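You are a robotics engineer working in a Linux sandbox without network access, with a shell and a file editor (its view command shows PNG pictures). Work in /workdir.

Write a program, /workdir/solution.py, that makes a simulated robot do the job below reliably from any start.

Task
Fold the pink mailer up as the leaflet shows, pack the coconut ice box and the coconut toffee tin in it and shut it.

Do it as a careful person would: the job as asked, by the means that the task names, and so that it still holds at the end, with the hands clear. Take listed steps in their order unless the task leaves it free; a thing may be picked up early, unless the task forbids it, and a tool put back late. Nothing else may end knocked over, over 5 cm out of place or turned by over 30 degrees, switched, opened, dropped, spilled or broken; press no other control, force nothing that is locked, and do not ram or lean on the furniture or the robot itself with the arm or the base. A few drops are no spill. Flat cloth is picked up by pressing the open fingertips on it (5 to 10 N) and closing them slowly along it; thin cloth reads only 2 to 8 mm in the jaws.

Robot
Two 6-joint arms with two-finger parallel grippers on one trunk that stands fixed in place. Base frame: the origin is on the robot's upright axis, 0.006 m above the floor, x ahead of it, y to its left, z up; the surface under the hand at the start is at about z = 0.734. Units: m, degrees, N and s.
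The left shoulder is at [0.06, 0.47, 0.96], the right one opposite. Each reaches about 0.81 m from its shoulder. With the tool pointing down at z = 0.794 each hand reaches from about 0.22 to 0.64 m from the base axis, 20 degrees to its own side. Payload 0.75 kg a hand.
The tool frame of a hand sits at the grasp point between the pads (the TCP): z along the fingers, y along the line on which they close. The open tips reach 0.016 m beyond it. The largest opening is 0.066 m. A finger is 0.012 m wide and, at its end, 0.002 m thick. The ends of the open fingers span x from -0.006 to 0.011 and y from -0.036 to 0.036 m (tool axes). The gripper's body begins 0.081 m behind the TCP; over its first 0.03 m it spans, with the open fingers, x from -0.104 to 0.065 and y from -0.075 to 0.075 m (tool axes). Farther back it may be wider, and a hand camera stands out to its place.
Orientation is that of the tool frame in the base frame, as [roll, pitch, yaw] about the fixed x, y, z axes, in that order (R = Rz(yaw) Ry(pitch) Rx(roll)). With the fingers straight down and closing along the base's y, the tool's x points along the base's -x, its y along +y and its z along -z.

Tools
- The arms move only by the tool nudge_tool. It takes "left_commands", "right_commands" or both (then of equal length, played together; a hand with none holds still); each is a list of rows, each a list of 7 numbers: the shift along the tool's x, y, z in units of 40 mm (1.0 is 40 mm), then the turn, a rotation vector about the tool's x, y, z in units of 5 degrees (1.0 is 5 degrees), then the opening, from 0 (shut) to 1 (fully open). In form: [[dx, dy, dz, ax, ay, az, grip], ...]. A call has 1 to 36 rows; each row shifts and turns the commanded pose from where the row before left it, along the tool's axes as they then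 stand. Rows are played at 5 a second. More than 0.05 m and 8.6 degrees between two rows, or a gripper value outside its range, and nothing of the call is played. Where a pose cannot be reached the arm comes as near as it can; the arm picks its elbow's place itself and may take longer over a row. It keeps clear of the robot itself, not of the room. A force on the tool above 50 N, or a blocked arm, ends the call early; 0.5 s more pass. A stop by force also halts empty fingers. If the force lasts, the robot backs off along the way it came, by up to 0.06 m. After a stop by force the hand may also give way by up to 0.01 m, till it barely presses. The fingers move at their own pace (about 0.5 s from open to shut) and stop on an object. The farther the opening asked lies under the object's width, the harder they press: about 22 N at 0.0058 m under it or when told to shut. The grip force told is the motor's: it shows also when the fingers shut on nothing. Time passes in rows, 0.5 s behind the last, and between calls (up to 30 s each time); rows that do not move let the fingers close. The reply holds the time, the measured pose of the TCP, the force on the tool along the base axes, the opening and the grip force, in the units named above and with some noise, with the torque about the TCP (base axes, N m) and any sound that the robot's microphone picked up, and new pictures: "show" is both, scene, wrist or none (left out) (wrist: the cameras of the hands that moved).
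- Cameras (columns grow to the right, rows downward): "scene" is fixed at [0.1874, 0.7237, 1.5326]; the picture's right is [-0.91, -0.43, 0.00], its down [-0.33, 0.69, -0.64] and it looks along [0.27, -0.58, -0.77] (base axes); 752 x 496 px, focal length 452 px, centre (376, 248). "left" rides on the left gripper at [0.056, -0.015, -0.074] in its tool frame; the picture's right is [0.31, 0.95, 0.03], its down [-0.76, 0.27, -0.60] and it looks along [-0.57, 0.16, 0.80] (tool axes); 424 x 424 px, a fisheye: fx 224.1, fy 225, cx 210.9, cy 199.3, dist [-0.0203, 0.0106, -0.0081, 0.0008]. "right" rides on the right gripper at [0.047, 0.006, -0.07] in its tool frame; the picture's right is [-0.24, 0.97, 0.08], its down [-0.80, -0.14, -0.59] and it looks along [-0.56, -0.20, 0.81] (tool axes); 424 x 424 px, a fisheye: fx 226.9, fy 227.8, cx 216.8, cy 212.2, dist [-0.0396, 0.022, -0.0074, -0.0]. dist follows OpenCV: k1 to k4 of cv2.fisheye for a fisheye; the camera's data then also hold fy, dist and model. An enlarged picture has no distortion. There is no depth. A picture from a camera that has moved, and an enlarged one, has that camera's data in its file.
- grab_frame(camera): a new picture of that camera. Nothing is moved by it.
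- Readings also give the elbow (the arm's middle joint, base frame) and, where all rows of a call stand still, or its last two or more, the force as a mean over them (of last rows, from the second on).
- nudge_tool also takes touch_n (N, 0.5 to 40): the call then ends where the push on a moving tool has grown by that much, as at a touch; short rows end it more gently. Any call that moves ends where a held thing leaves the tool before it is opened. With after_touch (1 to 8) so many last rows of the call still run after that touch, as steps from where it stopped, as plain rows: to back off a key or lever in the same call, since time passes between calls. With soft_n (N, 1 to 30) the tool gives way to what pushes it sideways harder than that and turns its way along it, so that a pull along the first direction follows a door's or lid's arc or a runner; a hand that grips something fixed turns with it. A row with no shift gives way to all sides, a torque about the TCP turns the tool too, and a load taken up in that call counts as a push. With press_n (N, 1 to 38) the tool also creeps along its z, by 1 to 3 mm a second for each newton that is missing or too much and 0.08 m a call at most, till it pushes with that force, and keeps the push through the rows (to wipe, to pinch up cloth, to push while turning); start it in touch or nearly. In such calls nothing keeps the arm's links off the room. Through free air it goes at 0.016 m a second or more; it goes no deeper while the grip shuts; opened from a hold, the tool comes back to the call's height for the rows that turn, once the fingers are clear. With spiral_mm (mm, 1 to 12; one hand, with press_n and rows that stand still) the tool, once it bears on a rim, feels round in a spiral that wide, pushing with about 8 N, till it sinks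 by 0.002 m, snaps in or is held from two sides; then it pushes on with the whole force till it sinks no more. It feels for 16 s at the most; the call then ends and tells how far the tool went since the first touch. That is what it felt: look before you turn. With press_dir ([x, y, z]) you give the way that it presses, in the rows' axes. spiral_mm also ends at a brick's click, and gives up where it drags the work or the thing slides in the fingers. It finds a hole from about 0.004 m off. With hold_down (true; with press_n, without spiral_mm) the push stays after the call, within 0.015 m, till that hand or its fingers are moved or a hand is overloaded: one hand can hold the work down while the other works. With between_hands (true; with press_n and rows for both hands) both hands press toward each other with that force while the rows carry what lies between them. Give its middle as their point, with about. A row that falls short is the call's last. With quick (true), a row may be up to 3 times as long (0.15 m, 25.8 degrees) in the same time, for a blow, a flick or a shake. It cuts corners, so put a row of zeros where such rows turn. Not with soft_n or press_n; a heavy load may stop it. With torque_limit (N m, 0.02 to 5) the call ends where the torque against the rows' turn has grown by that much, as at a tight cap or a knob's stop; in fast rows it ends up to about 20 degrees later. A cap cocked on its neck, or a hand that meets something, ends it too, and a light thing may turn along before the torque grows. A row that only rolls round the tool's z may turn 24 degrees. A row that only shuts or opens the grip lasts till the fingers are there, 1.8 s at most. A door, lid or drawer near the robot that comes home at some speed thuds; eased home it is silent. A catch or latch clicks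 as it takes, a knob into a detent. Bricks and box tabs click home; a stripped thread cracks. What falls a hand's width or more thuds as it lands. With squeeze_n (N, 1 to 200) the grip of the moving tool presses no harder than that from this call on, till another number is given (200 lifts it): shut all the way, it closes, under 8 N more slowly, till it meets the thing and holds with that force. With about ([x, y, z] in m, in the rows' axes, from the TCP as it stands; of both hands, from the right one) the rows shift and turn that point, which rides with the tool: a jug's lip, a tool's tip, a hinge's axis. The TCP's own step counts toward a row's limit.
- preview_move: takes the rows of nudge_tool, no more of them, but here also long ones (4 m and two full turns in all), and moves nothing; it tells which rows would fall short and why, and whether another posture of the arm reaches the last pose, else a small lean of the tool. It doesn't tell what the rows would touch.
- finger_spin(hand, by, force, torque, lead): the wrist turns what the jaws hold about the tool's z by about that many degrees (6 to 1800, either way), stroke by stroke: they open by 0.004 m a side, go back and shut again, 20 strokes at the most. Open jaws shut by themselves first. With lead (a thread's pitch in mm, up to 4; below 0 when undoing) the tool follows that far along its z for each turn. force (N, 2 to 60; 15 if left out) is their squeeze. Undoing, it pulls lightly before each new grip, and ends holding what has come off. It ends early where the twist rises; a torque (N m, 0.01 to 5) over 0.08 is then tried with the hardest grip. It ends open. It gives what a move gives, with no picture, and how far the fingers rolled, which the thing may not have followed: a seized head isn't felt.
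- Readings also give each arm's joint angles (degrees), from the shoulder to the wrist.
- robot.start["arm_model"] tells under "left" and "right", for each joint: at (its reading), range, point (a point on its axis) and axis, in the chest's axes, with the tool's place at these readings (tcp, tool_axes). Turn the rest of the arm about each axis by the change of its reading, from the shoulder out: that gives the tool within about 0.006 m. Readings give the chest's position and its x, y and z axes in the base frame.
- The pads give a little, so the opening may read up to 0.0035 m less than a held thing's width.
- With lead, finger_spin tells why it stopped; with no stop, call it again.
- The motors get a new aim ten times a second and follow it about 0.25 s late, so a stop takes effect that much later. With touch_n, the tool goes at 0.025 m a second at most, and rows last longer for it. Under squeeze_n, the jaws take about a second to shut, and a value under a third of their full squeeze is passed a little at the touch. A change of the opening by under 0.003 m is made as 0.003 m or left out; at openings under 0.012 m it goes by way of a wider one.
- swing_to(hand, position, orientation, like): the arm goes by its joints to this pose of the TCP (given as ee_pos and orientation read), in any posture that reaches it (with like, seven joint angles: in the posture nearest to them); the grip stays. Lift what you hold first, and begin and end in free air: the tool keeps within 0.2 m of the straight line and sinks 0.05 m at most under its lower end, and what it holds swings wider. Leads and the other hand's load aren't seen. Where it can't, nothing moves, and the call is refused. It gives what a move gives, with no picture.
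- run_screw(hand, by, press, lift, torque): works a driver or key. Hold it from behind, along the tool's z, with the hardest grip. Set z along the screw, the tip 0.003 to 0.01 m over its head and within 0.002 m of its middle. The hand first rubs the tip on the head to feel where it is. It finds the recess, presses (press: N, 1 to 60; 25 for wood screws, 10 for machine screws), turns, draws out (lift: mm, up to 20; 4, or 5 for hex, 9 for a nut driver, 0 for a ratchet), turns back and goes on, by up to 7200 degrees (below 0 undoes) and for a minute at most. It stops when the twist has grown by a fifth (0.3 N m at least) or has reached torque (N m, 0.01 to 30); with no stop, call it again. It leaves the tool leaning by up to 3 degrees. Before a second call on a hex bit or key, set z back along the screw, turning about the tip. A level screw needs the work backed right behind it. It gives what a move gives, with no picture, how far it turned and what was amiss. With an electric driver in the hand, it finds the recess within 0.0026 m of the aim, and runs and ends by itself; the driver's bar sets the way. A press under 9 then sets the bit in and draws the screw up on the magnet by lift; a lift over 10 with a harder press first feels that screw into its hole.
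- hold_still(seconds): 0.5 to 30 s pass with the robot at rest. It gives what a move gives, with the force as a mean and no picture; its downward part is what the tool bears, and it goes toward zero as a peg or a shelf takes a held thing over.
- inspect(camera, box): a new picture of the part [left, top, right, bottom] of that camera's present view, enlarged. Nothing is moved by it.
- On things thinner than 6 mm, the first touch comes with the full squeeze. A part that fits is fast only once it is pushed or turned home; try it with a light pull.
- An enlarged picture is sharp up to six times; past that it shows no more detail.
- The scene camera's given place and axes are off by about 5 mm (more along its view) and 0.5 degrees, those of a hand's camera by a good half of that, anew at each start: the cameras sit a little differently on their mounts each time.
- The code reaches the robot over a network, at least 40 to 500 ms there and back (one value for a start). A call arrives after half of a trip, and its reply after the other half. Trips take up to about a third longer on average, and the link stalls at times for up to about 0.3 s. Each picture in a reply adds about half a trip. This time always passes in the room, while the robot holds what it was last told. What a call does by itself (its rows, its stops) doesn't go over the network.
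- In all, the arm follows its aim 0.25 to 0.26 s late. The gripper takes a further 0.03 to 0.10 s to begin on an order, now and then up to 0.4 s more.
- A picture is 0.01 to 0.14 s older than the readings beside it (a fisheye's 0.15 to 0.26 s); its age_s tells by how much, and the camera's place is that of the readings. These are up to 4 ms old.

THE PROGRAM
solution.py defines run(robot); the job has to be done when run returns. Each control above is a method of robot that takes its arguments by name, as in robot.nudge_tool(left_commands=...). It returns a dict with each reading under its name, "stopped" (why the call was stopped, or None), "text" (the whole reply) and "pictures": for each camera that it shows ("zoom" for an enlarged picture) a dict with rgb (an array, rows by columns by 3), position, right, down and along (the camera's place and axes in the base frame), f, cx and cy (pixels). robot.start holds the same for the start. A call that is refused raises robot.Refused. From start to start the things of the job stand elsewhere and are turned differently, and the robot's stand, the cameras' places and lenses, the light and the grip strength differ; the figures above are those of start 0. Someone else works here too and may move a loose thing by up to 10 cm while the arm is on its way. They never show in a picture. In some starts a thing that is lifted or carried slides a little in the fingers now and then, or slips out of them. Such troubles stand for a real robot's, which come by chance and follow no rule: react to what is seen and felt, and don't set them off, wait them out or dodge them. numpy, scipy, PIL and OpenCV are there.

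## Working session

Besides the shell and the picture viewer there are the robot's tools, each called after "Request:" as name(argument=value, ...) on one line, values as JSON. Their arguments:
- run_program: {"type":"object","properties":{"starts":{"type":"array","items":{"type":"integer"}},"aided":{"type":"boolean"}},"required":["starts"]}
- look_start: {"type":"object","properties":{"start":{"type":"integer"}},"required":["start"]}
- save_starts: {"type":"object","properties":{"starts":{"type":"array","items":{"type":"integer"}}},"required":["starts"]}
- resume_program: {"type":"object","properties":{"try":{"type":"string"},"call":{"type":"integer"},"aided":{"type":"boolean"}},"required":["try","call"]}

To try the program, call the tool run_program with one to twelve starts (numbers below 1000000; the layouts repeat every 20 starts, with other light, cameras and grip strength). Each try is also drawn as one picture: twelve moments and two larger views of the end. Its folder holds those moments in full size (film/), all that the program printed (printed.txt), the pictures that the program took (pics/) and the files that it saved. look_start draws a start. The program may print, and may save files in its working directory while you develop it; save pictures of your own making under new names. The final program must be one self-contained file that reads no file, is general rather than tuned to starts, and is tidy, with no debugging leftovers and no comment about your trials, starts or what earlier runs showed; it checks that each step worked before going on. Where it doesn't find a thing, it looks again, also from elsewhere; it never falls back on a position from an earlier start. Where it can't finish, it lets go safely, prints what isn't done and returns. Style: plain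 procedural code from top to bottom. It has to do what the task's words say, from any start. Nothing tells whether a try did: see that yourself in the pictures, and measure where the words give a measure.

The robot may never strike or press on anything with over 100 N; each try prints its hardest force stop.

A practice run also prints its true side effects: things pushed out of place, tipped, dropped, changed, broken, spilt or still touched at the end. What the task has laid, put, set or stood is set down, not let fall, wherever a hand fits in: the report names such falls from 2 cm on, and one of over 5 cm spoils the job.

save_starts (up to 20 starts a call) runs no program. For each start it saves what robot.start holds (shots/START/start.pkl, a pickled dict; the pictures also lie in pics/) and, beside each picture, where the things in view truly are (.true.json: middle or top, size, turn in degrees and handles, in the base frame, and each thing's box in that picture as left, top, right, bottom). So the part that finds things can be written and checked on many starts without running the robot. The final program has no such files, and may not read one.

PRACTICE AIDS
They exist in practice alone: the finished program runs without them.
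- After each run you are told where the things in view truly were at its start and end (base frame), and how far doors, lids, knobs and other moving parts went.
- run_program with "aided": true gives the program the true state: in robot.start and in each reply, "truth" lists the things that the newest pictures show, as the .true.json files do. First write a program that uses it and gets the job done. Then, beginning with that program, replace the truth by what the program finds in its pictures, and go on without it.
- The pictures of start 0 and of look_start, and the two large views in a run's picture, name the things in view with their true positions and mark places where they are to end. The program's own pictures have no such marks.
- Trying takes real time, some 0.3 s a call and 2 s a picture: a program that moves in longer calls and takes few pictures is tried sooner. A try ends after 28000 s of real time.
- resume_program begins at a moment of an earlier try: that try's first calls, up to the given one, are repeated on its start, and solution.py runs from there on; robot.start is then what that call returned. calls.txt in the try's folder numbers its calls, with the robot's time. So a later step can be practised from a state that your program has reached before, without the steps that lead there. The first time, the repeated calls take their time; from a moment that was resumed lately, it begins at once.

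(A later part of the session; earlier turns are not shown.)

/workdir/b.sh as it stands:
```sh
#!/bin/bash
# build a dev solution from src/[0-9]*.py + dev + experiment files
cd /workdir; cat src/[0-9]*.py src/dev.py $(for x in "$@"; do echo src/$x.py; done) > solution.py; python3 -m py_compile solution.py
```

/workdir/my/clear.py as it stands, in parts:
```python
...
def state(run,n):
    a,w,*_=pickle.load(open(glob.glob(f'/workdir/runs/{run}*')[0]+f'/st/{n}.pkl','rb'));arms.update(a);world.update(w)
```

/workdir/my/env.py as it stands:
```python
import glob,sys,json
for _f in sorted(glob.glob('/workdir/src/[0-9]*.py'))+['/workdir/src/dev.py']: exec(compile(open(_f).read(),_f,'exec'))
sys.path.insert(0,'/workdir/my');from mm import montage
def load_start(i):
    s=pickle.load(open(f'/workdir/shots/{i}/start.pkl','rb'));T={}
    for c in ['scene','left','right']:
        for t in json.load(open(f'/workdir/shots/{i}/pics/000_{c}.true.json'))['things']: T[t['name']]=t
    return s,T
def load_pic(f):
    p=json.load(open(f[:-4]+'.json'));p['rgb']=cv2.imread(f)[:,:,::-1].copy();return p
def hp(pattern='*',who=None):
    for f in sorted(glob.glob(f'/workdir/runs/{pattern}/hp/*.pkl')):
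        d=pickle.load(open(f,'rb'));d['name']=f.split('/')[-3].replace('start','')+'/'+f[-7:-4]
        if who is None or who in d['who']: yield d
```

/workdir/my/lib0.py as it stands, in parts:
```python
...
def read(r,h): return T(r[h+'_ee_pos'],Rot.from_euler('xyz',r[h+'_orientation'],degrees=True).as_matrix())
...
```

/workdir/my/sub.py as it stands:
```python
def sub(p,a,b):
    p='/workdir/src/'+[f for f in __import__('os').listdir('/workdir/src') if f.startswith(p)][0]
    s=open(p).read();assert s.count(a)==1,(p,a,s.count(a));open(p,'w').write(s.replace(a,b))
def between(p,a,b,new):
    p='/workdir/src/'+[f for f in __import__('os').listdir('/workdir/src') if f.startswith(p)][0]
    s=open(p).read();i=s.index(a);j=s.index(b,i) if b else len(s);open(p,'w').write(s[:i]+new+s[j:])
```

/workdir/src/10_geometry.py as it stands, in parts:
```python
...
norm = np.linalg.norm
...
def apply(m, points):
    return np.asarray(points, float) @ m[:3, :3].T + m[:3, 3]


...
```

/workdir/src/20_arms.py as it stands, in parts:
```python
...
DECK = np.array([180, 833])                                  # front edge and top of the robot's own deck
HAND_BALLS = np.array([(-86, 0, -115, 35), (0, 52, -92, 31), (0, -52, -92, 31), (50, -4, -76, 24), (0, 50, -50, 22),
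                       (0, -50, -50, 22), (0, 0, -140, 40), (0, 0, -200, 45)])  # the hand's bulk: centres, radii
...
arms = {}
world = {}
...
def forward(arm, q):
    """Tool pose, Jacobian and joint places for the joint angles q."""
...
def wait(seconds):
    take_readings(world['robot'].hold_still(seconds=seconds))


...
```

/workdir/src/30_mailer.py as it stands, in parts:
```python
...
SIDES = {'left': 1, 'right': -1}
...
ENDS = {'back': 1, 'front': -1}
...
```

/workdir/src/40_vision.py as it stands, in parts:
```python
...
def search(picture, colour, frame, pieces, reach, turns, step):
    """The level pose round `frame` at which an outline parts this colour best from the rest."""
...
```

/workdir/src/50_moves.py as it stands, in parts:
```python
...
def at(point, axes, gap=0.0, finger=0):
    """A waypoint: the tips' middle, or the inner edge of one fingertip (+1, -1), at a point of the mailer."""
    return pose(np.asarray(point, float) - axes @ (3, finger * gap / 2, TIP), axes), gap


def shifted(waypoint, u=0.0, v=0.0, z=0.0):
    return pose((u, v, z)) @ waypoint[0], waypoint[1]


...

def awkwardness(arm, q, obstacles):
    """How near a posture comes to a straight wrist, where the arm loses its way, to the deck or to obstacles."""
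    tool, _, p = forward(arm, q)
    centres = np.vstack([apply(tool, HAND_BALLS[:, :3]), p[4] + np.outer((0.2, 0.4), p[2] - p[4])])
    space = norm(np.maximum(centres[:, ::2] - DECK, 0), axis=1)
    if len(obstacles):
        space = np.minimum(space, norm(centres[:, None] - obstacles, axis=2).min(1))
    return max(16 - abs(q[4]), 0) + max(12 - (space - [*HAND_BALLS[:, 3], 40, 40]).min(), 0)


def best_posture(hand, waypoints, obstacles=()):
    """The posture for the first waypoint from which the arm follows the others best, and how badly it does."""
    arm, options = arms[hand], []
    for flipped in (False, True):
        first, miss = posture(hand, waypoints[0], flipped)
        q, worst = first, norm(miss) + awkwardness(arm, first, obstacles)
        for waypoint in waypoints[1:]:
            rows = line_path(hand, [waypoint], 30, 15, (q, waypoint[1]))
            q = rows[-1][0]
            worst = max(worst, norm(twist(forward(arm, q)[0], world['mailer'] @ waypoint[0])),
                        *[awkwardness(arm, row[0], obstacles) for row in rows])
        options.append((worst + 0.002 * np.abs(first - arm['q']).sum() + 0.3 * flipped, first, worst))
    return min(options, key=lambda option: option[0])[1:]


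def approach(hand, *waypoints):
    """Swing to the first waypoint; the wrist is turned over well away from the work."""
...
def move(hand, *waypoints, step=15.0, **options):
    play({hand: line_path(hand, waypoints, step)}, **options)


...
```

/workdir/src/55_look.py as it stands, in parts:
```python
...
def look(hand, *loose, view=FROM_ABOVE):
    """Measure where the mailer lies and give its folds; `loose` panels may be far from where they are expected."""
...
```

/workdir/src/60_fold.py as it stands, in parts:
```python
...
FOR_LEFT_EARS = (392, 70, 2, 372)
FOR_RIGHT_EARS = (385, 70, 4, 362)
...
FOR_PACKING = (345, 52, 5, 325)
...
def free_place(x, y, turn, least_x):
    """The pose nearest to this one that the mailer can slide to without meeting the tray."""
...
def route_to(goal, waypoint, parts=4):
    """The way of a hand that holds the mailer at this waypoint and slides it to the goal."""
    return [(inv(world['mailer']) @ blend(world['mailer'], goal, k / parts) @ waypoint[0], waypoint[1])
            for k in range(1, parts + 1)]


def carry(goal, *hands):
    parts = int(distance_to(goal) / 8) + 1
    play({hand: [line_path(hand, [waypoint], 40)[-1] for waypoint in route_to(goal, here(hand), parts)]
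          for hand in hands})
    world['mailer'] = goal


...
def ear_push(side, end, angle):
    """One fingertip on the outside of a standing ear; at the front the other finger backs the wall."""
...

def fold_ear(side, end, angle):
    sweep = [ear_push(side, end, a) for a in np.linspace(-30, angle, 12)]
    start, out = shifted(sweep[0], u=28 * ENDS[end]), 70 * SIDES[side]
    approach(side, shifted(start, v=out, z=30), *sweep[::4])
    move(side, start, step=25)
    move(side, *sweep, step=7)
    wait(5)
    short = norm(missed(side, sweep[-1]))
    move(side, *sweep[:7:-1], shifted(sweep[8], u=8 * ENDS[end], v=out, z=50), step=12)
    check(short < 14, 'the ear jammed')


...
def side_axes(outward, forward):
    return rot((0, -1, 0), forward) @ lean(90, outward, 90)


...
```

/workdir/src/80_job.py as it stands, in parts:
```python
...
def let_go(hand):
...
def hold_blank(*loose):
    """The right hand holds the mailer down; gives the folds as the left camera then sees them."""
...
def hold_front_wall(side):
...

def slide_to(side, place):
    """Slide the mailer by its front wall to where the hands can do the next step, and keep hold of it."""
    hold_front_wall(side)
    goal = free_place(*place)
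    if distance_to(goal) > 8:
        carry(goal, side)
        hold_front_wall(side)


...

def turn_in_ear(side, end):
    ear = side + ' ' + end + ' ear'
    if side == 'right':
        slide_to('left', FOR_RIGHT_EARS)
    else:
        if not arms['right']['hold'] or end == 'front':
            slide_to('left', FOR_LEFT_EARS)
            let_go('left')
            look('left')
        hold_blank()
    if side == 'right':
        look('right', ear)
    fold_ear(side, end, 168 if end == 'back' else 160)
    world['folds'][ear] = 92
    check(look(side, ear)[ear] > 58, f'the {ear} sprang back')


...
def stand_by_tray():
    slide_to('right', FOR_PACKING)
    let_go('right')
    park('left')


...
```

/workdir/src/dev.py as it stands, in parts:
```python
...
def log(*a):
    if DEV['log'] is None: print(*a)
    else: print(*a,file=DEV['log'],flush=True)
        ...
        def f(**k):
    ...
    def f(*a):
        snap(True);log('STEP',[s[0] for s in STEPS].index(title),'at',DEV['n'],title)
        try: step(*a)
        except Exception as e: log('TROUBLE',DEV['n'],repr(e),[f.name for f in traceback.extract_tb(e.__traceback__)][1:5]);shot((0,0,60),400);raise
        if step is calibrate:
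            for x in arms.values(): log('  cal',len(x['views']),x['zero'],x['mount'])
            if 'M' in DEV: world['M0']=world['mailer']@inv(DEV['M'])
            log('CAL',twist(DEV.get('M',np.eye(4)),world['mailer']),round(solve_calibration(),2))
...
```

```bash
cd /workdir; cat > my/t9.py <<'E'
exec(open('/workdir/my/env.py').read())
import collections
SIG=np.array([1.3,.5,.6,3.2,1.2,3])
def deck(a,q):
    tool,_,p=forward(a,q);c=np.vstack([apply(tool,HAND_BALLS[:,:3]),p[4]+np.outer((0.2,0.4),p[2]-p[4])]);return norm(np.maximum(c[:,::2]-DECK,0),axis=1)-[*HAND_BALLS[:,3],40,40]
R=collections.defaultdict(list);Z=[]
for run in sorted(sum([glob.glob('/workdir/runs/'+p) for p in sys.argv[1:]],[])):
    names={};steps={}
    for l in open(run+'/log.txt'):
        m=re.match(r'(\d+) \d+s (\w+) (\w)',l)
        if m: names[int(m.group(1)),m.group(3)]=m.group(2)
        m=re.match(r'STEP (\d+) at (\d+)',l)
        if m: steps[int(m.group(2))]=int(m.group(1))
    best={};prev={}
    for n in sorted(int(f[:-4]) for f in os.listdir(run+'/st')):
        st=steps[max(k for k in steps if k<=n)] if n>=min(steps) else 0
        if st<1: continue
        A=pickle.load(open(f'{run}/st/{n}.pkl','rb'))[0]
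        for h,a in A.items():
            q=a['q']
            if h in prev and np.allclose(prev[h],q): continue
            prev[h]=q;d=deck(a,q);J=np.array([deck(a,q+np.eye(6)[i])-d for i in range(6)]);sd=norm(J*SIG[:,None],axis=0);k=(d/sd).argmin()
            nx=[x for x in names if x[1]==h[0] and x[0]>=n];key=(st,h[0],names[min(nx)] if nx else '')
            best[key]=min(best.get(key,(99,)),(round(d[k]/sd[k],1),round(d[k]),int(k),run[-2:]))
    for k,v in best.items(): R[k].append(v)
for k in sorted(R):
    v=sorted(R[k])
    if v[0][0]<4: print(k,len(v),[tuple(map(lambda x:x if isinstance(x,str) else float(x),x)) for x in v[:3]],'median',v[len(v)//2][0])
E
python3 my/t9.py '04[678]*' '05[12]*'; grep -h "  cal" runs/04[5678]*/log.txt runs/05[12]*/log.txt | python3 -c "
import sys,re,numpy as np
Z=np.array([re.search(r'\[(.*?)\]',l).group(1).split() for l in sys.stdin],float);print(Z.std(0).round(1),abs(Z).max(0))"; grep -h "  cal" runs/047_start28/log.txt runs/052_start48/log.txt runs/047_start29/log.txt runs/052_start49/log.txt
```

```text
(2, 'l', 'raise_wall') 28 [(3.2, 23.0, 0.0, '24'), (3.3, 24.0, 0.0, '32'), (3.4, 25.0, 0.0, '38')] median 7.1
(2, 'l', 'shift_blank') 27 [(2.6, 17.0, 1.0, '44'), (2.7, 18.0, 1.0, '24'), (3.9, 26.0, 1.0, '43')] median 8.5
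(2, 'r', 'pin_blank') 28 [(3.3, 32.0, 1.0, '43'), (3.4, 32.0, 1.0, '32'), (3.6, 33.0, 1.0, '41')] median 5.7
(2, 'r', 'unpin_blank') 28 [(2.9, 29.0, 1.0, '43'), (3.2, 29.0, 1.0, '32'), (3.2, 30.0, 1.0, '44')] median 5.3
(3, 'r', 'unpin_blank') 28 [(3.6, 34.0, 1.0, '43'), (3.9, 36.0, 1.0, '32'), (4.1, 36.0, 1.0, '41')] median 5.8
(4, 'l', 'grip_ear') 28 [(3.5, 20.0, 0.0, '46'), (6.1, 38.0, 0.0, '30'), (6.5, 39.0, 0.0, '24')] median 8.2
(5, 'l', 'fold_ear') 27 [(-0.0, 0.0, 2.0, '46'), (0.2, 1.0, 2.0, '29'), (1.0, 7.0, 2.0, '51')] median 2.1
(7, 'r', 'fold_ear') 27 [(1.2, 13.0, 1.0, '46'), (1.3, 12.0, 1.0, '31'), (1.8, 18.0, 1.0, '49')] median 3.7
(14, 'r', 'carry') 27 [(3.9, 42.0, 5.0, '20'), (3.9, 42.0, 5.0, '24'), (3.9, 42.0, 5.0, '45')] median 4.1
(15, 'r', 'grip_sweet') 27 [(0.6, 4.0, 4.0, '30'), (0.6, 4.0, 4.0, '50'), (8.8, 79.0, 0.0, '32')] median 25.8
(15, 'r', 'lower_sweet') 27 [(1.2, 14.0, 0.0, '25'), (1.2, 14.0, 0.0, '38'), (1.3, 15.0, 0.0, '20')] median 1.7
(15, 'r', 'move_sweet') 27 [(2.7, 26.0, 0.0, '25'), (2.7, 26.0, 0.0, '38'), (2.8, 27.0, 0.0, '45')] median 3.9
(16, 'r', 'lower_sweet') 27 [(1.1, 14.0, 0.0, '38'), (1.2, 14.0, 0.0, '20'), (1.2, 15.0, 0.0, '25')] median 1.7
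(16, 'r', 'move_sweet') 27 [(2.6, 26.0, 0.0, '38'), (2.7, 26.0, 0.0, '25'), (2.8, 27.0, 0.0, '20')] median 3.8
(17, 'l', 'grip_front_wall') 26 [(3.6, 32.0, 4.0, '38'), (3.6, 33.0, 4.0, '25'), (3.7, 33.0, 4.0, '41')] median 3.9
[1.1 0.2 0.4 2.7 1.4 2.5] [2.4 0.9 0.9 6.7 3.3 6.1]
  cal 9 [-2.4  0.1 -0.8  6.7  1.6  1.9] [-0.  -0.5 -1.7  0.1 -0.1 -0.1]
  cal 9 [ 0.3  0.2  0.2 -1.1 -0.6  4.9] [ 0.   2.   2.4 -0.2 -0.   0. ]
  cal 9 [-2.4  0.  -0.8  6.7  1.6  1.8] [-0.4 -1.   4.7 -0.3  0.2  0.2]
  cal 9 [ 0.3  0.1  0.2 -1.1 -0.6  4.7] [-0.2  0.2  0.4 -0.2  0.1  0.1]
  cal 9 [ 0.6  0.2  0.1 -2.2 -0.  -5.9] [ 1.  -2.6  2.9 -0.5  0.1  0.1]
  cal 9 [-1.5 -0.3  0.6  4.5 -0.5 -3.5] [-1.8  2.4  3.3  0.1  0.3  0.2]
  cal 8 [ 0.6  0.2  0.1 -2.2 -0.1 -6.1] [ 1.3  0.1 -3.   0.1 -0.1 -0. ]
  cal 9 [-1.5 -0.3  0.6  4.5 -0.5 -3.9] [ 2.4 -1.7 -1.1  0.1  0.1  0. ]
```

```bash
cd /workdir
sed -e 's/prev\[h\]=q;d=deck(a,q);J=.*/prev[h]=q;d=deck(a,q-a["zero"]);sd=np.ones(10)*5;k=d.argmin()/' -e 's/v\[:3\]/v[:6]/' my/t9.py > my/t10.py; python3 my/t10.py '04[678]*' '05[12]*' | sed 's/([-0-9.]*, /(/g; s/\.0,/,/g'; grep -l "robot's body" runs/*/log.txt | tail -5
```

```text
('l', 'raise_wall') 28 [(16, 0, '28'), (19, 0, '32'), (19, 0, '48'), (21, 0, '24'), (23, 0, '38'), (24, 0, '44')] median 9.6
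('l', 'shift_blank') 27 [(15, 1, '44'), (16, 1, '24'), (25, 1, '43'), (31, 0, '51'), (33, 0, '31'), (36, 1, '37')] median 10.4
('l', 'grip_ear') 28 [(19, 0, '46'), (34, 0, '48'), (38, 0, '24'), (41, 0, '30'), (41, 0, '49'), (41, 0, '38')] median 9.7
('l', 'fold_ear') 27 [(-5, 2, '28'), (-3, 2, '46'), (5, 2, '44'), (7, 2, '33'), (7, 2, '43'), (8, 2, '29')] median 3.6
('r', 'fold_ear') 27 [(3, 1, '31'), (5, 1, '49'), (7, 1, '29'), (10, 1, '51'), (17, 1, '44'), (20, 1, '45')] median 6.0
('r', 'grip_sweet') 27 [(2, 1, '30'), (2, 1, '50'), (67, 1, '32'), (98, 2, '28'), (105, 2, '36'), (143, 3, '41')] median 41.2
('r', 'lower_sweet') 27 [(8, 0, '25'), (9, 0, '45'), (10, 0, '50'), (11, 0, '30'), (11, 0, '51'), (12, 0, '35')] median 3.3
('r', 'lower_sweet') 27 [(9, 0, '25'), (10, 0, '30'), (10, 0, '50'), (12, 0, '45'), (13, 0, '51'), (13, 0, '41')] median 3.3
('l', 'grip_front_wall') 26 [(17, 1, '28'), (26, 4, '38'), (28, 4, '44'), (29, 4, '24'), (29, 4, '32'), (30, 4, '25')] median 7.1
runs/026_start18/log.txt
runs/033_start1/log.txt
runs/036_start9/log.txt
runs/040_start34/log.txt
runs/042_start34/log.txt
```

```bash
cd /workdir; grep -n "def place_for\|def bulk" src/*.py; python3 - <<'E'
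exec(open('/workdir/my/sub.py').read())
between('50','def awkwardness','def best_posture','''def bulk(arm, q):
    """Centres of the balls that stand for the hand and the forearm."""
    tool, _, p = forward(arm, q)
    return np.vstack([apply(tool, HAND_BALLS[:, :3]), p[4] + np.outer((0.2, 0.4), p[2] - p[4])])


def awkwardness(arm, q, obstacles):
    """How near a posture comes to a straight wrist, where the arm loses its way, to the deck or to obstacles."""
    centres = np.array([bulk(arm, q), bulk(arm, q - arm['zero'])])      # the robot shuns its deck by its readings
    space = norm(np.maximum(centres[..., ::2] - DECK, 0), axis=2).min(0)
    if len(obstacles):
        space = np.minimum(space, norm(centres[0, :, None] - obstacles, axis=2).min(1))
    return max(16 - abs(q[4]), 0) + max(12 - (space - [*HAND_BALLS[:, 3], 40, 40]).min(), 0)


''')
sub('60','''def carry(goal, *hands):''','''def workable_place(place, hand, waypoints):
    """A free place, as much farther from the robot as it takes for a hand to follow these waypoints there."""
    x, y, turn, least_x = place
    goals = [free_place(x + more, y, turn, least_x + more) for more in (0, 8, 16, 24, 32)]
    return min(goals, key=lambda goal: max(best_posture(hand, [route_to(goal, w)[-1] for w in waypoints])[1], 4))


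def carry(goal, *hands):''')
between('60','def fold_ear','    wait(5)','''def ear_sweep(side, end):
    """The way of a hand that comes round behind an ear and folds it far over."""
    sweep = [ear_push(side, end, angle) for angle in np.linspace(-30, 168 if end == 'back' else 160, 12)]
    start = shifted(sweep[0], u=28 if end == 'back' else -16)
    return [shifted(start, v=70 * SIDES[side], z=30), start, *sweep]


def fold_ear(side, end):
    beside, start, *sweep = ear_sweep(side, end)
    approach(side, beside, *sweep[::4])
    move(side, start, step=25)
    move(side, *sweep, step=7)
''')
sub('80','''def slide_to(side, place):
    """Slide the mailer by its front wall to where the hands can do the next step, and keep hold of it."""
    hold_front_wall(side)
    goal = free_place(*place)
''','''def slide_to(side, place, *work):
    """Slide the mailer by its front wall to where the next work (hand, waypoints) can be done, and keep hold."""
    hold_front_wall(side)
    goal = workable_place(place, *work) if work else free_place(*place)
''')
between('80','def turn_in_ear',"    world['folds'][ear] = 92",'''def turn_in_ear(side, end):
    ear = side + ' ' + end + ' ear'
    if side == 'right':
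        slide_to('left', FOR_RIGHT_EARS, side, ear_sweep(side, 'front')[:3])
        look('right', ear)
    else:
        if not arms['right']['hold'] or end == 'front':
            slide_to('left', FOR_LEFT_EARS, side, ear_sweep(side, 'front')[:3])
            let_go('left')
            look('left')
        hold_blank()
    fold_ear(side, end)
''')
sub('80',"slide_to('right', FOR_PACKING)","slide_to('right', FOR_PACKING, 'right', [at((2, v, 12), side_axes(-v / 3, 28)) for v in (30, -30)])")
E
cat > my/t11.py <<'E'
exec(open('/workdir/my/env.py').read());exec(open('/workdir/my/clear.py').read())
seen_=set()
for run in sorted(glob.glob('/workdir/runs/04[5678]*')+glob.glob('/workdir/runs/05[12]*'))[::-1]:
    t=open(run+'/log.txt').read();lay=int(run.split('start')[1])%20
    if 'STEP 15' not in t or lay in seen_: continue
    seen_.add(lay);out=[]
    for k,pl,h,w in((5,FOR_LEFT_EARS,'left',ear_sweep('left','front')[:3]),(7,FOR_RIGHT_EARS,'right',ear_sweep('right','front')[:3]),(14,FOR_PACKING,'right',[at((2,v,12),side_axes(-v/3,28)) for v in(30,-30)])):
        state(run.split('/')[-1],int(re.search(f'STEP {k} at (\\d+)',t).group(1)));t0=time.time()
        g0=free_place(*pl);g=workable_place(pl,h,w);dt=time.time()-t0;world['mailer']=g0;a0=best_posture(h,w)[1];world['mailer']=g
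        full=[round(best_posture(h,ear_sweep(h,e))[1]) for e in ENDS] if k<14 else ''
        out.append(f"{g0[0,3]:.0f},{g0[1,3]:.0f} a{a0:.0f}"+(f" -> {g[0,3]:.0f},{g[1,3]:.0f} a{best_posture(h,w)[1]:.0f}" if not np.allclose(g,g0) else '')+f' {full}')
    print(lay,' | '.join(out),f'{dt:.1f}s')
E
python3 my/t11.py
```

```text
11 379,126 a0 [0, 0] | 370,126 a0 [0, 0] | 345,52 a0  0.2s
10 392,70 a0 [0, 0] | 385,70 a0 [0, 0] | 345,52 a0  0.2s
9 392,174 a0 [0, 0] | 370,166 a0 [0, 0] | 345,52 a0  0.2s
7 385,118 a0 [0, 0] | 385,118 a0 [0, 0] | 345,52 a0  0.2s
5 392,142 a0 [0, 0] | 385,134 a0 [0, 0] | 345,52 a0  0.2s
6 372,206 a3 [0, 3] | 362,206 a0 [3, 0] | 345,60 a0  0.2s
4 385,134 a0 [0, 0] | 385,134 a0 [0, 0] | 345,52 a0  0.2s
3 379,166 a0 [0, 0] | 377,158 a0 [0, 0] | 345,52 a0  0.2s
2 392,70 a0 [0, 0] | 385,70 a0 [0, 0] | 345,52 a0  0.2s
1 392,70 a0 [0, 0] | 385,70 a0 [0, 0] | 345,52 a0  0.2s
0 385,70 a0 [0, 0] | 385,70 a0 [0, 0] | 345,52 a0  0.2s
19 392,70 a0 [0, 0] | 385,70 a0 [0, 0] | 345,52 a0  0.2s
18 392,70 a0 [0, 0] | 385,70 a0 [0, 0] | 345,52 a0  0.2s
17 392,70 a0 [0, 0] | 385,70 a0 [0, 0] | 345,52 a0  0.2s
16 392,86 a0 [0, 0] | 385,86 a0 [0, 0] | 345,52 a0  0.2s
15 392,78 a0 [0, 0] | 385,78 a0 [0, 0] | 345,52 a0  0.2s
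13 392,70 a0 [0, 0] | 385,70 a0 [0, 0] | 345,52 a0  0.2s
12 392,110 a0 [0, 0] | 385,110 a0 [0, 0] | 345,52 a0  0.2s
8 392,94 a4 [0, 4] | 385,94 a0 [0, 0] | 345,52 a0  0.2s
14 392,70 a0 [0, 0] | 385,70 a0 [0, 0] | 345,52 a0  0.2s
```

```bash
cd /workdir; python3 - <<'E'
exec(open('/workdir/my/sub.py').read())
sub('60',"for w in waypoints])[1], 4))","for w in waypoints])[1], 2))")
E
sed -i "s/full=\[round(best_posture(h,ear_sweep(h,e))\[1\])/full=[round(best_posture(h,ear_sweep(h,e)+[shifted(ear_sweep(h,e)[10],u=8*ENDS[e],v=70*SIDES[h],z=50)])[1])/" my/t11.py; python3 my/t11.py | grep -v "a0 \[0, 0\] | .* a0 \[0, 0\] | .* a0"; ./b.sh
```

```text
6 372,206 a3 -> 380,206 a0 [0, 0] | 362,206 a0 [3, 0] | 345,60 a0  0.2s
```

Request:
run_program(starts=[68,66,52,53,54,55], aided=true)

```text
start 68: the program ran to its end; ended at 389 s after 218 calls; force stops 0; side effects: gift front is still touched; gift left front ear is still touched; gift right side is still touched; gift right roll is still touched; picture: runs/053_start68/film.png
truly, at the start (base frame, m): pink mailer middle [0.352, 0.136, 0.734], turned -121.0 degrees; coconut ice box middle [0.358, -0.223, 0.747], turned 90.0 degrees; pink mailer inside top [0.355, 0.134, 0.736], turned -121.0 degrees; coconut toffee tin middle [0.429, -0.244, 0.746], turned 128.0 degrees; pink mailer front wall middle [0.277, 0.182, 0.734], turned to 0.0 degrees (shut 90.0, open 0.0); pink mailer right outer wall middle [0.292, 0.038, 0.734], turned to -0.0 degrees (shut 90.0, open 0.0); pink mailer right front ear middle [0.223, 0.092, 0.734], turned to -0.0 degrees (shut 90.0, open 0.0); pink mailer back wall middle [0.427, 0.09, 0.734], turned to -0.0 degrees (shut 90.0, open 0.0); pink mailer right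 wall top middle [0.274, 0.008, 0.734], turned to 0.0 degrees (shut 90.0, open 0.0); pink mailer left outer wall middle [0.412, 0.234, 0.734], turned to -0.0 degrees (shut 90.0, open 0.0); pink mailer right back ear middle [0.371, 0.001, 0.734], turned to 0.0 degrees (shut 90.0, open 0.0); pink mailer left front ear middle [0.333, 0.271, 0.734], turned to -0.0 degrees (shut 90.0, open 0.0); pink mailer left back ear middle [0.481, 0.181, 0.734], turned to 0.0 degrees (shut 90.0, open 0.0); pink mailer right inner wall middle [0.256, -0.021, 0.734], turned to 0.0 degrees (shut 90.0, open 0.0); pink mailer left wall top middle [0.43, 0.264, 0.734], turned to 0.0 degrees (shut 90.0, open 0.0); pink mailer lid middle [0.501, 0.045, 0.734], turned to -0.0 degrees (shut 90.0, open 0.0)
truly, at the end (base frame, m): pink mailer middle [0.401, 0.096, 0.734], turned -88.0 degrees; coconut ice box middle [0.358, -0.223, 0.747], turned 90.0 degrees; pink mailer inside top [0.405, 0.096, 0.736], turned -88.0 degrees; coconut toffee tin middle [0.429, -0.244, 0.746], turned 128.0 degrees; pink mailer left front ear middle [0.349, 0.15, 0.765], turned to 162.4 degrees (shut 90.0, open 0.0); pink mailer right wall top middle [0.406, -0.054, 0.734], turned to 0.2 degrees (shut 90.0, open 0.0); pink mailer right outer wall middle [0.404, -0.019, 0.734], turned to -0.0 degrees (shut 90.0, open 0.0); pink mailer right inner wall middle [0.407, -0.088, 0.734], turned to -0.0 degrees (shut 90.0, open 0.0); pink mailer front wall middle [0.343, 0.094, 0.765], turned to 88.2 degrees (shut 90.0, open 0.0); pink mailer right front ear middle [0.341, -0.01, 0.764], turned to -13.4 degrees (shut 90.0, open 0.0); pink mailer right back ear middle [0.469, -0.006, 0.764], turned to -13.4 degrees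 (shut 90.0, open 0.0); pink mailer left outer wall middle [0.397, 0.211, 0.734], turned to 0.2 degrees (shut 90.0, open 0.0); pink mailer left wall top middle [0.396, 0.246, 0.735], turned to -0.0 degrees (shut 90.0, open 0.0); pink mailer left back ear middle [0.458, 0.203, 0.764], turned to -4.7 degrees (shut 90.0, open 0.0); pink mailer back wall middle [0.46, 0.098, 0.766], turned to 84.6 degrees (shut 90.0, open 0.0); pink mailer right lid wing middle [0.471, 0.003, 0.852], turned to 0.5 degrees (shut 90.0, open 0.0)
truly, parts that move: pink mailer front wall turns from 90 (shut) to 0 (open) degrees: 0 at the start, 0 to 148.1 on the way, 88.2 at the end; pink mailer right outer wall turns from 90 (shut) to 0 (open) degrees: -0 at the start, -1.2 to 0.8 on the way, -0 at the end; pink mailer right front ear turns from 90 (shut) to 0 (open) degrees: -0 at the start, -27.8 to 1.2 on the way, -13.4 at the end; pink mailer back wall turns from 90 (shut) to 0 (open) degrees: -0 at the start, -0.2 to 147.8 on the way, 84.6 at the end; pink mailer right wall top turns from 90 (shut) to 0 (open) degrees: 0 at the start, 0 to 0.9 on the way, 0.2 at the end; pink mailer left outer wall turns from 90 (shut) to 0 (open) degrees: -0 at the start, -0 to 0.4 on the way, 0.2 at the end; pink mailer right back ear turns from 90 (shut) to 0 (open) degrees: 0 at the start, -27.8 to 0.7 on the way, -13.4 at the end; pink mailer left front ear turns from 90 (shut) to 0 (open) degrees: -0 at the start, -36.7 to 162.4 on the way, 162.4 at the end

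start 66: the program ran to its end; ended at 340 s after 192 calls; force stops 0; side effects: gift front is still touched; gift left front ear is still touched; gift right side is still touched; picture: runs/053_start66/film.png
truly, at the start (base frame, m): pink mailer middle [0.385, 0.248, 0.748], turned -92.0 degrees; coconut ice box middle [0.538, -0.087, 0.761], turned -14.0 degrees; pink mailer inside top [0.389, 0.248, 0.75], turned -92.0 degrees; coconut toffee tin middle [0.46, -0.033, 0.76], turned 105.0 degrees; pink mailer left back ear middle [0.476, 0.35, 0.748], turned to 0.0 degrees (shut 90.0, open 0.0); pink mailer left outer wall middle [0.389, 0.363, 0.748], turned to -0.0 degrees (shut 90.0, open 0.0); pink mailer left wall top middle [0.391, 0.398, 0.748], turned to 0.0 degrees (shut 90.0, open 0.0); pink mailer back wall middle [0.473, 0.245, 0.748], turned to -0.0 degrees (shut 90.0, open 0.0); pink mailer left inner wall middle [0.392, 0.432, 0.748], turned to 0.0 degrees (shut 90.0, open 0.0); pink mailer left front ear middle [0.302, 0.357, 0.748], turned to -0.0 degrees (shut 90.0, open 0.0); pink mailer left lid wing middle [0.563, 0.336, 0.748], turned to 0.0 degrees (shut 90.0, open 0.0); pink mailer front wall middle [0.297, 0.252, 0.748], turned to 0.0 degrees (shut 90.0, open 0.0); pink mailer lid middle [0.559, 0.241, 0.748], turned to -0.0 degrees (shut 90.0, open 0.0); pink mailer right back ear middle [0.467, 0.14, 0.748], turned to 0.0 degrees (shut 90.0, open 0.0); pink mailer right outer wall middle [0.38, 0.133, 0.748], turned to -0.0 degrees (shut 90.0, open 0.0); pink mailer right lid wing middle [0.555, 0.146, 0.748], turned to 0.0 degrees (shut 90.0, open 0.0)
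truly, at the end (base frame, m): pink mailer middle [0.375, 0.214, 0.749], turned -89.0 degrees; coconut ice box middle [0.538, -0.087, 0.761], turned -14.0 degrees; pink mailer inside top [0.379, 0.214, 0.75], turned -89.0 degrees; coconut toffee tin middle [0.46, -0.033, 0.76], turned 105.0 degrees; pink mailer left front ear middle [0.324, 0.269, 0.779], turned to 162.8 degrees (shut 90.0, open 0.0); pink mailer right wall top middle [0.378, 0.064, 0.748], turned to 0.3 degrees (shut 90.0, open 0.0); pink mailer right outer wall middle [0.377, 0.099, 0.748], turned to 0.1 degrees (shut 90.0, open 0.0); pink mailer right inner wall middle [0.379, 0.03, 0.749], turned to 0.0 degrees (shut 90.0, open 0.0); pink mailer front wall middle [0.318, 0.212, 0.78], turned to 89.5 degrees (shut 90.0, open 0.0); pink mailer right back ear middle [0.441, 0.111, 0.778], turned to -10.4 degrees (shut 90.0, open 0.0); pink mailer right front ear middle [0.316, 0.108, 0.778], turned to -11.1 degrees (shut 90.0, open 0.0); pink mailer left outer wall middle [0.372, 0.329, 0.749], turned to 0.2 degrees (shut 90.0, open 0.0); pink mailer left wall top middle [0.371, 0.364, 0.749], turned to -0.0 degrees (shut 90.0, open 0.0); pink mailer left back ear middle [0.431, 0.32, 0.779], turned to 1.6 degrees (shut 90.0, open 0.0); pink mailer back wall middle [0.434, 0.215, 0.78], turned to 84.4 degrees (shut 90.0, open 0.0); pink mailer right lid wing middle [0.445, 0.12, 0.866], turned to 0.1 degrees (shut 90.0, open 0.0)
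truly, parts that move: pink mailer left back ear turns from 90 (shut) to 0 (open) degrees: 0 at the start, -36.2 to 87.1 on the way, 1.6 at the end; pink mailer left outer wall turns from 90 (shut) to 0 (open) degrees: -0 at the start, -0 to 0.7 on the way, 0.2 at the end; pink mailer left wall top turns from 90 (shut) to 0 (open) degrees: 0 at the start, 0 to 0 on the way, -0 at the end; pink mailer back wall turns from 90 (shut) to 0 (open) degrees: -0 at the start, -0.2 to 146.1 on the way, 84.4 at the end; pink mailer left inner wall turns from 90 (shut) to 0 (open) degrees: 0 at the start, 0 to 0 on the way, 0 at the end; pink mailer left front ear turns from 90 (shut) to 0 (open) degrees: -0 at the start, -37.7 to 162.8 on the way, 162.8 at the end; pink mailer left lid wing turns from 90 (shut) to 0 (open) degrees: 0 at the start, 0 to 0 on the way, -0 at the end; pink mailer front wall turns from 90 (shut) to 0 (open) degrees: 0 at the start, 0 to 146.8 on the way, 89.5 at the end

start 52: the program ran to its end; ended at 349 s after 202 calls; force stops 0; side effects: gift front is still touched; gift left front ear is still touched; gift right side is still touched; gift right roll is still touched; picture: runs/053_start52/film.png
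truly, at the start (base frame, m): pink mailer middle [0.295, 0.15, 0.738], turned -97.0 degrees; coconut ice box middle [0.333, -0.259, 0.75], turned -68.0 degrees; pink mailer inside top [0.299, 0.149, 0.739], turned -97.0 degrees; coconut toffee tin middle [0.302, -0.165, 0.75], turned -114.0 degrees; pink mailer right inner wall middle [0.271, -0.033, 0.738], turned to 0.0 degrees (shut 90.0, open 0.0); black sweets tray middle [0.31, -0.231, 0.742], turned -174.0 degrees; pink mailer right wall top middle [0.276, 0.001, 0.738], turned to 0.0 degrees (shut 90.0, open 0.0); pink mailer right back ear middle [0.368, 0.034, 0.738], turned to 0.0 degrees (shut 90.0, open 0.0); pink mailer right outer wall middle [0.28, 0.036, 0.738], turned to -0.0 degrees (shut 90.0, open 0.0); pink mailer back wall middle [0.383, 0.138, 0.738], turned to -0.0 degrees (shut 90.0, open 0.0); pink mailer right lid wing middle [0.456, 0.033, 0.738], turned to 0.0 degrees (shut 90.0, open 0.0); pink mailer front wall middle [0.208, 0.161, 0.738], turned to 0.0 degrees (shut 90.0, open 0.0); pink mailer left outer wall middle [0.31, 0.264, 0.738], turned to -0.0 degrees (shut 90.0, open 0.0); pink mailer left back ear middle [0.395, 0.243, 0.738], turned to 0.0 degrees (shut 90.0, open 0.0); pink mailer lid middle [0.468, 0.127, 0.738], turned to -0.0 degrees (shut 90.0, open 0.0); pink mailer right front ear middle [0.196, 0.057, 0.738], turned to -0.0 degrees (shut 90.0, open 0.0)
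truly, at the end (base frame, m): pink mailer middle [0.39, 0.111, 0.738], turned -88.0 degrees; coconut ice box middle [0.333, -0.259, 0.75], turned -68.0 degrees; pink mailer inside top [0.394, 0.111, 0.739], turned -88.0 degrees; coconut toffee tin middle [0.302, -0.165, 0.75], turned -114.0 degrees; pink mailer left front ear middle [0.34, 0.166, 0.768], turned to 160.3 degrees (shut 90.0, open 0.0); pink mailer right wall top middle [0.395, -0.039, 0.738], turned to 0.2 degrees (shut 90.0, open 0.0); pink mailer right outer wall middle [0.394, -0.004, 0.738], turned to -0.0 degrees (shut 90.0, open 0.0); pink mailer right inner wall middle [0.396, -0.073, 0.738], turned to 0.0 degrees (shut 90.0, open 0.0); pink mailer front wall middle [0.333, 0.109, 0.769], turned to 88.5 degrees (shut 90.0, open 0.0); pink mailer right front ear middle [0.33, 0.005, 0.768], turned to -13.4 degrees (shut 90.0, open 0.0); pink mailer right back ear middle [0.459, 0.009, 0.767], turned to -14.6 degrees (shut 90.0, open 0.0); pink mailer left outer wall middle [0.387, 0.226, 0.738], turned to 0.4 degrees (shut 90.0, open 0.0); pink mailer left wall top middle [0.386, 0.261, 0.738], turned to -0.0 degrees (shut 90.0, open 0.0); pink mailer left back ear middle [0.447, 0.218, 0.768], turned to -2.4 degrees (shut 90.0, open 0.0); pink mailer back wall middle [0.449, 0.113, 0.769], turned to 85.3 degrees (shut 90.0, open 0.0); pink mailer right lid wing middle [0.459, 0.018, 0.856], turned to 0.0 degrees (shut 90.0, open 0.0)
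truly, parts that move: pink mailer right inner wall turns from 90 (shut) to 0 (open) degrees: 0 at the start, 0 to 0.2 on the way, 0 at the end; pink mailer right wall top turns from 90 (shut) to 0 (open) degrees: 0 at the start, -0.1 to 3.7 on the way, 0.2 at the end; pink mailer right back ear turns from 90 (shut) to 0 (open) degrees: 0 at the start, -29.8 to 0.2 on the way, -14.6 at the end; pink mailer right outer wall turns from 90 (shut) to 0 (open) degrees: -0 at the start, -4.8 to 0.2 on the way, -0 at the end; pink mailer back wall turns from 90 (shut) to 0 (open) degrees: -0 at the start, -0.2 to 148.6 on the way, 85.3 at the end; pink mailer right lid wing turns from 90 (shut) to 0 (open) degrees: 0 at the start, 0 to 0 on the way, 0 at the end; pink mailer front wall turns from 90 (shut) to 0 (open) degrees: 0 at the start, 0 to 148.5 on the way, 88.5 at the end; pink mailer left outer wall turns from 90 (shut) to 0 (open) degrees: -0 at the start, -0 to 1.3 on the way, 0.4 at the end

start 53: the program ran to its end; ended at 347 s after 199 calls; force stops 0; side effects: gift front is still touched; gift left front ear is still touched; gift right side is still touched; gift right roll is still touched; picture: runs/053_start53/film.png
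truly, at the start (base frame, m): pink mailer middle [0.324, 0.075, 0.747], turned -85.0 degrees; coconut ice box middle [0.447, -0.259, 0.759], turned 95.0 degrees; pink mailer inside top [0.328, 0.075, 0.749], turned -85.0 degrees; coconut toffee tin middle [0.512, -0.321, 0.759], turned -165.0 degrees; pink mailer back wall middle [0.412, 0.082, 0.747], turned to -0.0 degrees (shut 90.0, open 0.0); pink mailer front wall middle [0.237, 0.067, 0.747], turned to 0.0 degrees (shut 90.0, open 0.0); pink mailer left outer wall middle [0.314, 0.189, 0.747], turned to -0.0 degrees (shut 90.0, open 0.0); pink mailer left back ear middle [0.401, 0.187, 0.747], turned to 0.0 degrees (shut 90.0, open 0.0); pink mailer right outer wall middle [0.334, -0.04, 0.747], turned to -0.0 degrees (shut 90.0, open 0.0); pink mailer right back ear middle [0.42, -0.022, 0.747], turned to 0.0 degrees (shut 90.0, open 0.0); pink mailer left front ear middle [0.228, 0.171, 0.747], turned to -0.0 degrees (shut 90.0, open 0.0); pink mailer left wall top middle [0.311, 0.224, 0.747], turned to 0.0 degrees (shut 90.0, open 0.0); pink mailer right front ear middle [0.247, -0.038, 0.747], turned to -0.0 degrees (shut 90.0, open 0.0); pink mailer lid middle [0.498, 0.09, 0.747], turned to -0.0 degrees (shut 90.0, open 0.0); pink mailer right wall top middle [0.337, -0.075, 0.747], turned to 0.0 degrees (shut 90.0, open 0.0); pink mailer left inner wall middle [0.308, 0.258, 0.747], turned to 0.0 degrees (shut 90.0, open 0.0)
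truly, at the end (base frame, m): pink mailer middle [0.389, 0.07, 0.747], turned -88.0 degrees; coconut ice box middle [0.447, -0.259, 0.759], turned 95.0 degrees; pink mailer inside top [0.393, 0.07, 0.749], turned -88.0 degrees; coconut toffee tin middle [0.512, -0.321, 0.759], turned -165.0 degrees; pink mailer left front ear middle [0.337, 0.125, 0.778], turned to 159.3 degrees (shut 90.0, open 0.0); pink mailer right wall top middle [0.394, -0.08, 0.747], turned to 0.2 degrees (shut 90.0, open 0.0); pink mailer right outer wall middle [0.393, -0.045, 0.747], turned to -0.0 degrees (shut 90.0, open 0.0); pink mailer right inner wall middle [0.395, -0.114, 0.748], turned to 0.1 degrees (shut 90.0, open 0.0); pink mailer front wall middle [0.33, 0.068, 0.778], turned to 85.6 degrees (shut 90.0, open 0.0); pink mailer right front ear middle [0.329, -0.036, 0.777], turned to -12.0 degrees (shut 90.0, open 0.0); pink mailer right back ear middle [0.457, -0.032, 0.777], turned to -9.7 degrees (shut 90.0, open 0.0); pink mailer left outer wall middle [0.386, 0.185, 0.748], turned to 0.5 degrees (shut 90.0, open 0.0); pink mailer left wall top middle [0.384, 0.22, 0.748], turned to 0.1 degrees (shut 90.0, open 0.0); pink mailer left back ear middle [0.445, 0.177, 0.777], turned to 0.6 degrees (shut 90.0, open 0.0); pink mailer back wall middle [0.449, 0.072, 0.779], turned to 83.8 degrees (shut 90.0, open 0.0); pink mailer right lid wing middle [0.461, -0.023, 0.865], turned to 0.2 degrees (shut 90.0, open 0.0)
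truly, parts that move: pink mailer back wall turns from 90 (shut) to 0 (open) degrees: -0 at the start, -0.2 to 145.8 on the way, 83.8 at the end; pink mailer front wall turns from 90 (shut) to 0 (open) degrees: 0 at the start, 0 to 147.5 on the way, 85.6 at the end; pink mailer left outer wall turns from 90 (shut) to 0 (open) degrees: -0 at the start, -0 to 1.5 on the way, 0.5 at the end; pink mailer left back ear turns from 90 (shut) to 0 (open) degrees: 0 at the start, -35.5 to 87.6 on the way, 0.6 at the end; pink mailer right outer wall turns from 90 (shut) to 0 (open) degrees: -0 at the start, -5.5 to 0.3 on the way, -0 at the end; pink mailer right back ear turns from 90 (shut) to 0 (open) degrees: 0 at the start, -22 to 0.4 on the way, -9.7 at the end; pink mailer left front ear turns from 90 (shut) to 0 (open) degrees: -0 at the start, -37.9 to 159.3 on the way, 159.3 at the end; pink mailer left wall top turns from 90 (shut) to 0 (open) degrees: 0 at the start, 0 to 0.1 on the way, 0.1 at the end

start 54: the program ran to its end; ended at 357 s after 202 calls; force stops 0; side effects: gift front is still touched; gift left front ear is still touched; gift right side is still touched; picture: runs/053_start54/film.png
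truly, at the start (base frame, m): pink mailer middle [0.315, 0.001, 0.735], turned -109.0 degrees; coconut ice box middle [0.423, -0.36, 0.747], turned -121.0 degrees; pink mailer inside top [0.319, 0.0, 0.736], turned -109.0 degrees; coconut toffee tin middle [0.376, -0.316, 0.747], turned -34.0 degrees; black sweets tray middle [0.407, -0.341, 0.739], turned -102.0 degrees; pink mailer back wall middle [0.398, -0.028, 0.735], turned to -0.0 degrees (shut 90.0, open 0.0); pink mailer left outer wall middle [0.353, 0.11, 0.735], turned to -0.0 degrees (shut 90.0, open 0.0); pink mailer left back ear middle [0.432, 0.071, 0.735], turned to 0.0 degrees (shut 90.0, open 0.0); pink mailer left wall top middle [0.365, 0.143, 0.735], turned to 0.0 degrees (shut 90.0, open 0.0); pink mailer front wall middle [0.232, 0.031, 0.735], turned to 0.0 degrees (shut 90.0, open 0.0); pink mailer left front ear middle [0.268, 0.129, 0.735], turned to -0.0 degrees (shut 90.0, open 0.0); pink mailer left inner wall middle [0.376, 0.175, 0.735], turned to 0.0 degrees (shut 90.0, open 0.0); pink mailer lid middle [0.48, -0.057, 0.735], turned to -0.0 degrees (shut 90.0, open 0.0); pink mailer right back ear middle [0.362, -0.126, 0.735], turned to 0.0 degrees (shut 90.0, open 0.0); pink mailer right outer wall middle [0.277, -0.107, 0.735], turned to -0.0 degrees (shut 90.0, open 0.0); pink mailer left lid wing middle [0.512, 0.033, 0.735], turned to 0.0 degrees (shut 90.0, open 0.0)
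truly, at the end (base frame, m): pink mailer middle [0.392, 0.07, 0.735], turned -88.0 degrees; coconut ice box middle [0.423, -0.36, 0.747], turned -121.0 degrees; pink mailer inside top [0.396, 0.07, 0.736], turned -88.0 degrees; coconut toffee tin middle [0.376, -0.316, 0.747], turned -34.0 degrees; pink mailer left front ear middle [0.34, 0.125, 0.765], turned to 159.5 degrees (shut 90.0, open 0.0); pink mailer right wall top middle [0.397, -0.08, 0.735], turned to 0.2 degrees (shut 90.0, open 0.0); pink mailer right outer wall middle [0.396, -0.045, 0.735], turned to -0.0 degrees (shut 90.0, open 0.0); pink mailer right inner wall middle [0.399, -0.114, 0.735], turned to -0.0 degrees (shut 90.0, open 0.0); pink mailer front wall middle [0.333, 0.068, 0.766], turned to 85.5 degrees (shut 90.0, open 0.0); pink mailer right front ear middle [0.335, -0.037, 0.764], turned to -5.9 degrees (shut 90.0, open 0.0); pink mailer right back ear middle [0.459, -0.033, 0.764], turned to -5.1 degrees (shut 90.0, open 0.0); pink mailer left outer wall middle [0.388, 0.185, 0.735], turned to 0.2 degrees (shut 90.0, open 0.0); pink mailer left wall top middle [0.387, 0.22, 0.735], turned to -0.0 degrees (shut 90.0, open 0.0); pink mailer left back ear middle [0.45, 0.177, 0.764], turned to -1.4 degrees (shut 90.0, open 0.0); pink mailer back wall middle [0.453, 0.072, 0.766], turned to 82.1 degrees (shut 90.0, open 0.0); pink mailer right lid wing middle [0.468, -0.023, 0.852], turned to 0.2 degrees (shut 90.0, open 0.0)
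truly, parts that move: pink mailer back wall turns from 90 (shut) to 0 (open) degrees: -0 at the start, -0.2 to 143.6 on the way, 82.1 at the end; pink mailer left outer wall turns from 90 (shut) to 0 (open) degrees: -0 at the start, -0 to 0.3 on the way, 0.2 at the end; pink mailer left back ear turns from 90 (shut) to 0 (open) degrees: 0 at the start, -33.7 to 87.2 on the way, -1.4 at the end; pink mailer left wall top turns from 90 (shut) to 0 (open) degrees: 0 at the start, 0 to 0 on the way, -0 at the end; pink mailer front wall turns from 90 (shut) to 0 (open) degrees: 0 at the start, 0 to 144.1 on the way, 85.5 at the end; pink mailer left front ear turns from 90 (shut) to 0 (open) degrees: -0 at the start, -35.2 to 159.5 on the way, 159.5 at the end; pink mailer left inner wall turns from 90 (shut) to 0 (open) degrees: 0 at the start, 0 to 0 on the way, -0 at the end; pink mailer lid turns from 90 (shut) to 0 (open) degrees: -0 at the start, -0 to -0 on the way, 0 at the end

start 55: the program ran to its end; ended at 340 s after 201 calls; force stops 0; side effects: gift front is still touched; gift left front ear is still touched; gift right side is still touched; gift right roll is still touched; picture: runs/053_start55/film.png
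truly, at the start (base frame, m): pink mailer middle [0.343, 0.15, 0.743], turned -91.0 degrees; coconut ice box middle [0.406, -0.207, 0.755], turned -69.0 degrees; pink mailer inside top [0.347, 0.15, 0.745], turned -91.0 degrees; coconut toffee tin middle [0.499, -0.217, 0.755], turned 11.0 degrees; pink mailer front wall middle [0.255, 0.151, 0.743], turned to 0.0 degrees (shut 90.0, open 0.0); pink mailer right outer wall middle [0.341, 0.035, 0.743], turned to -0.0 degrees (shut 90.0, open 0.0); pink mailer back wall middle [0.431, 0.148, 0.743], turned to -0.0 degrees (shut 90.0, open 0.0); pink mailer right front ear middle [0.255, 0.046, 0.743], turned to -0.0 degrees (shut 90.0, open 0.0); pink mailer left outer wall middle [0.345, 0.265, 0.743], turned to -0.0 degrees (shut 90.0, open 0.0); pink mailer left front ear middle [0.258, 0.256, 0.743], turned to -0.0 degrees (shut 90.0, open 0.0); pink mailer right wall top middle [0.341, 0.0, 0.743], turned to 0.0 degrees (shut 90.0, open 0.0); pink mailer right back ear middle [0.428, 0.043, 0.743], turned to 0.0 degrees (shut 90.0, open 0.0); pink mailer left back ear middle [0.431, 0.253, 0.743], turned to 0.0 degrees (shut 90.0, open 0.0); pink mailer left wall top middle [0.345, 0.299, 0.743], turned to 0.0 degrees (shut 90.0, open 0.0); pink mailer right inner wall middle [0.34, -0.034, 0.743], turned to 0.0 degrees (shut 90.0, open 0.0); black sweets tray middle [0.451, -0.225, 0.748], turned 87.0 degrees
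truly, at the end (base frame, m): pink mailer middle [0.395, 0.081, 0.744], turned -87.0 degrees; coconut ice box middle [0.406, -0.207, 0.755], turned -69.0 degrees; pink mailer inside top [0.399, 0.081, 0.745], turned -87.0 degrees; coconut toffee tin middle [0.499, -0.217, 0.755], turned 11.0 degrees; pink mailer left front ear middle [0.342, 0.135, 0.774], turned to 158.5 degrees (shut 90.0, open 0.0); pink mailer right wall top middle [0.402, -0.069, 0.743], turned to 0.3 degrees (shut 90.0, open 0.0); pink mailer right outer wall middle [0.4, -0.034, 0.743], turned to -0.0 degrees (shut 90.0, open 0.0); pink mailer right inner wall middle [0.403, -0.103, 0.744], turned to 0.0 degrees (shut 90.0, open 0.0); pink mailer front wall middle [0.335, 0.078, 0.774], turned to 83.8 degrees (shut 90.0, open 0.0); pink mailer right back ear middle [0.466, -0.02, 0.773], turned to -14.7 degrees (shut 90.0, open 0.0); pink mailer right front ear middle [0.333, -0.026, 0.773], turned to -17.2 degrees (shut 90.0, open 0.0); pink mailer left outer wall middle [0.39, 0.196, 0.744], turned to 0.1 degrees (shut 90.0, open 0.0); pink mailer left wall top middle [0.388, 0.231, 0.744], turned to 0.0 degrees (shut 90.0, open 0.0); pink mailer left back ear middle [0.451, 0.188, 0.773], turned to -1.6 degrees (shut 90.0, open 0.0); pink mailer back wall middle [0.455, 0.084, 0.775], turned to 84.0 degrees (shut 90.0, open 0.0); pink mailer right lid wing middle [0.468, -0.011, 0.861], turned to 0.2 degrees (shut 90.0, open 0.0)
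truly, parts that move: pink mailer front wall turns from 90 (shut) to 0 (open) degrees: 0 at the start, 0 to 149.9 on the way, 83.8 at the end; pink mailer right outer wall turns from 90 (shut) to 0 (open) degrees: -0 at the start, -9.6 to 0.2 on the way, -0 at the end; pink mailer back wall turns from 90 (shut) to 0 (open) degrees: -0 at the start, -0.2 to 148.7 on the way, 84 at the end; pink mailer right front ear turns from 90 (shut) to 0 (open) degrees: -0 at the start, -34.1 to 1.1 on the way, -17.2 at the end; pink mailer left outer wall turns from 90 (shut) to 0 (open) degrees: -0 at the start, -0 to 2.6 on the way, 0.1 at the end; pink mailer left front ear turns from 90 (shut) to 0 (open) degrees: -0 at the start, -40.7 to 159.4 on the way, 158.5 at the end; pink mailer right wall top turns from 90 (shut) to 0 (open) degrees: 0 at the start, -0.4 to 7.1 on the way, 0.3 at the end; pink mailer right back ear turns from 90 (shut) to 0 (open) degrees: 0 at the start, -30.1 to 0.7 on the way, -14.7 at the end
```

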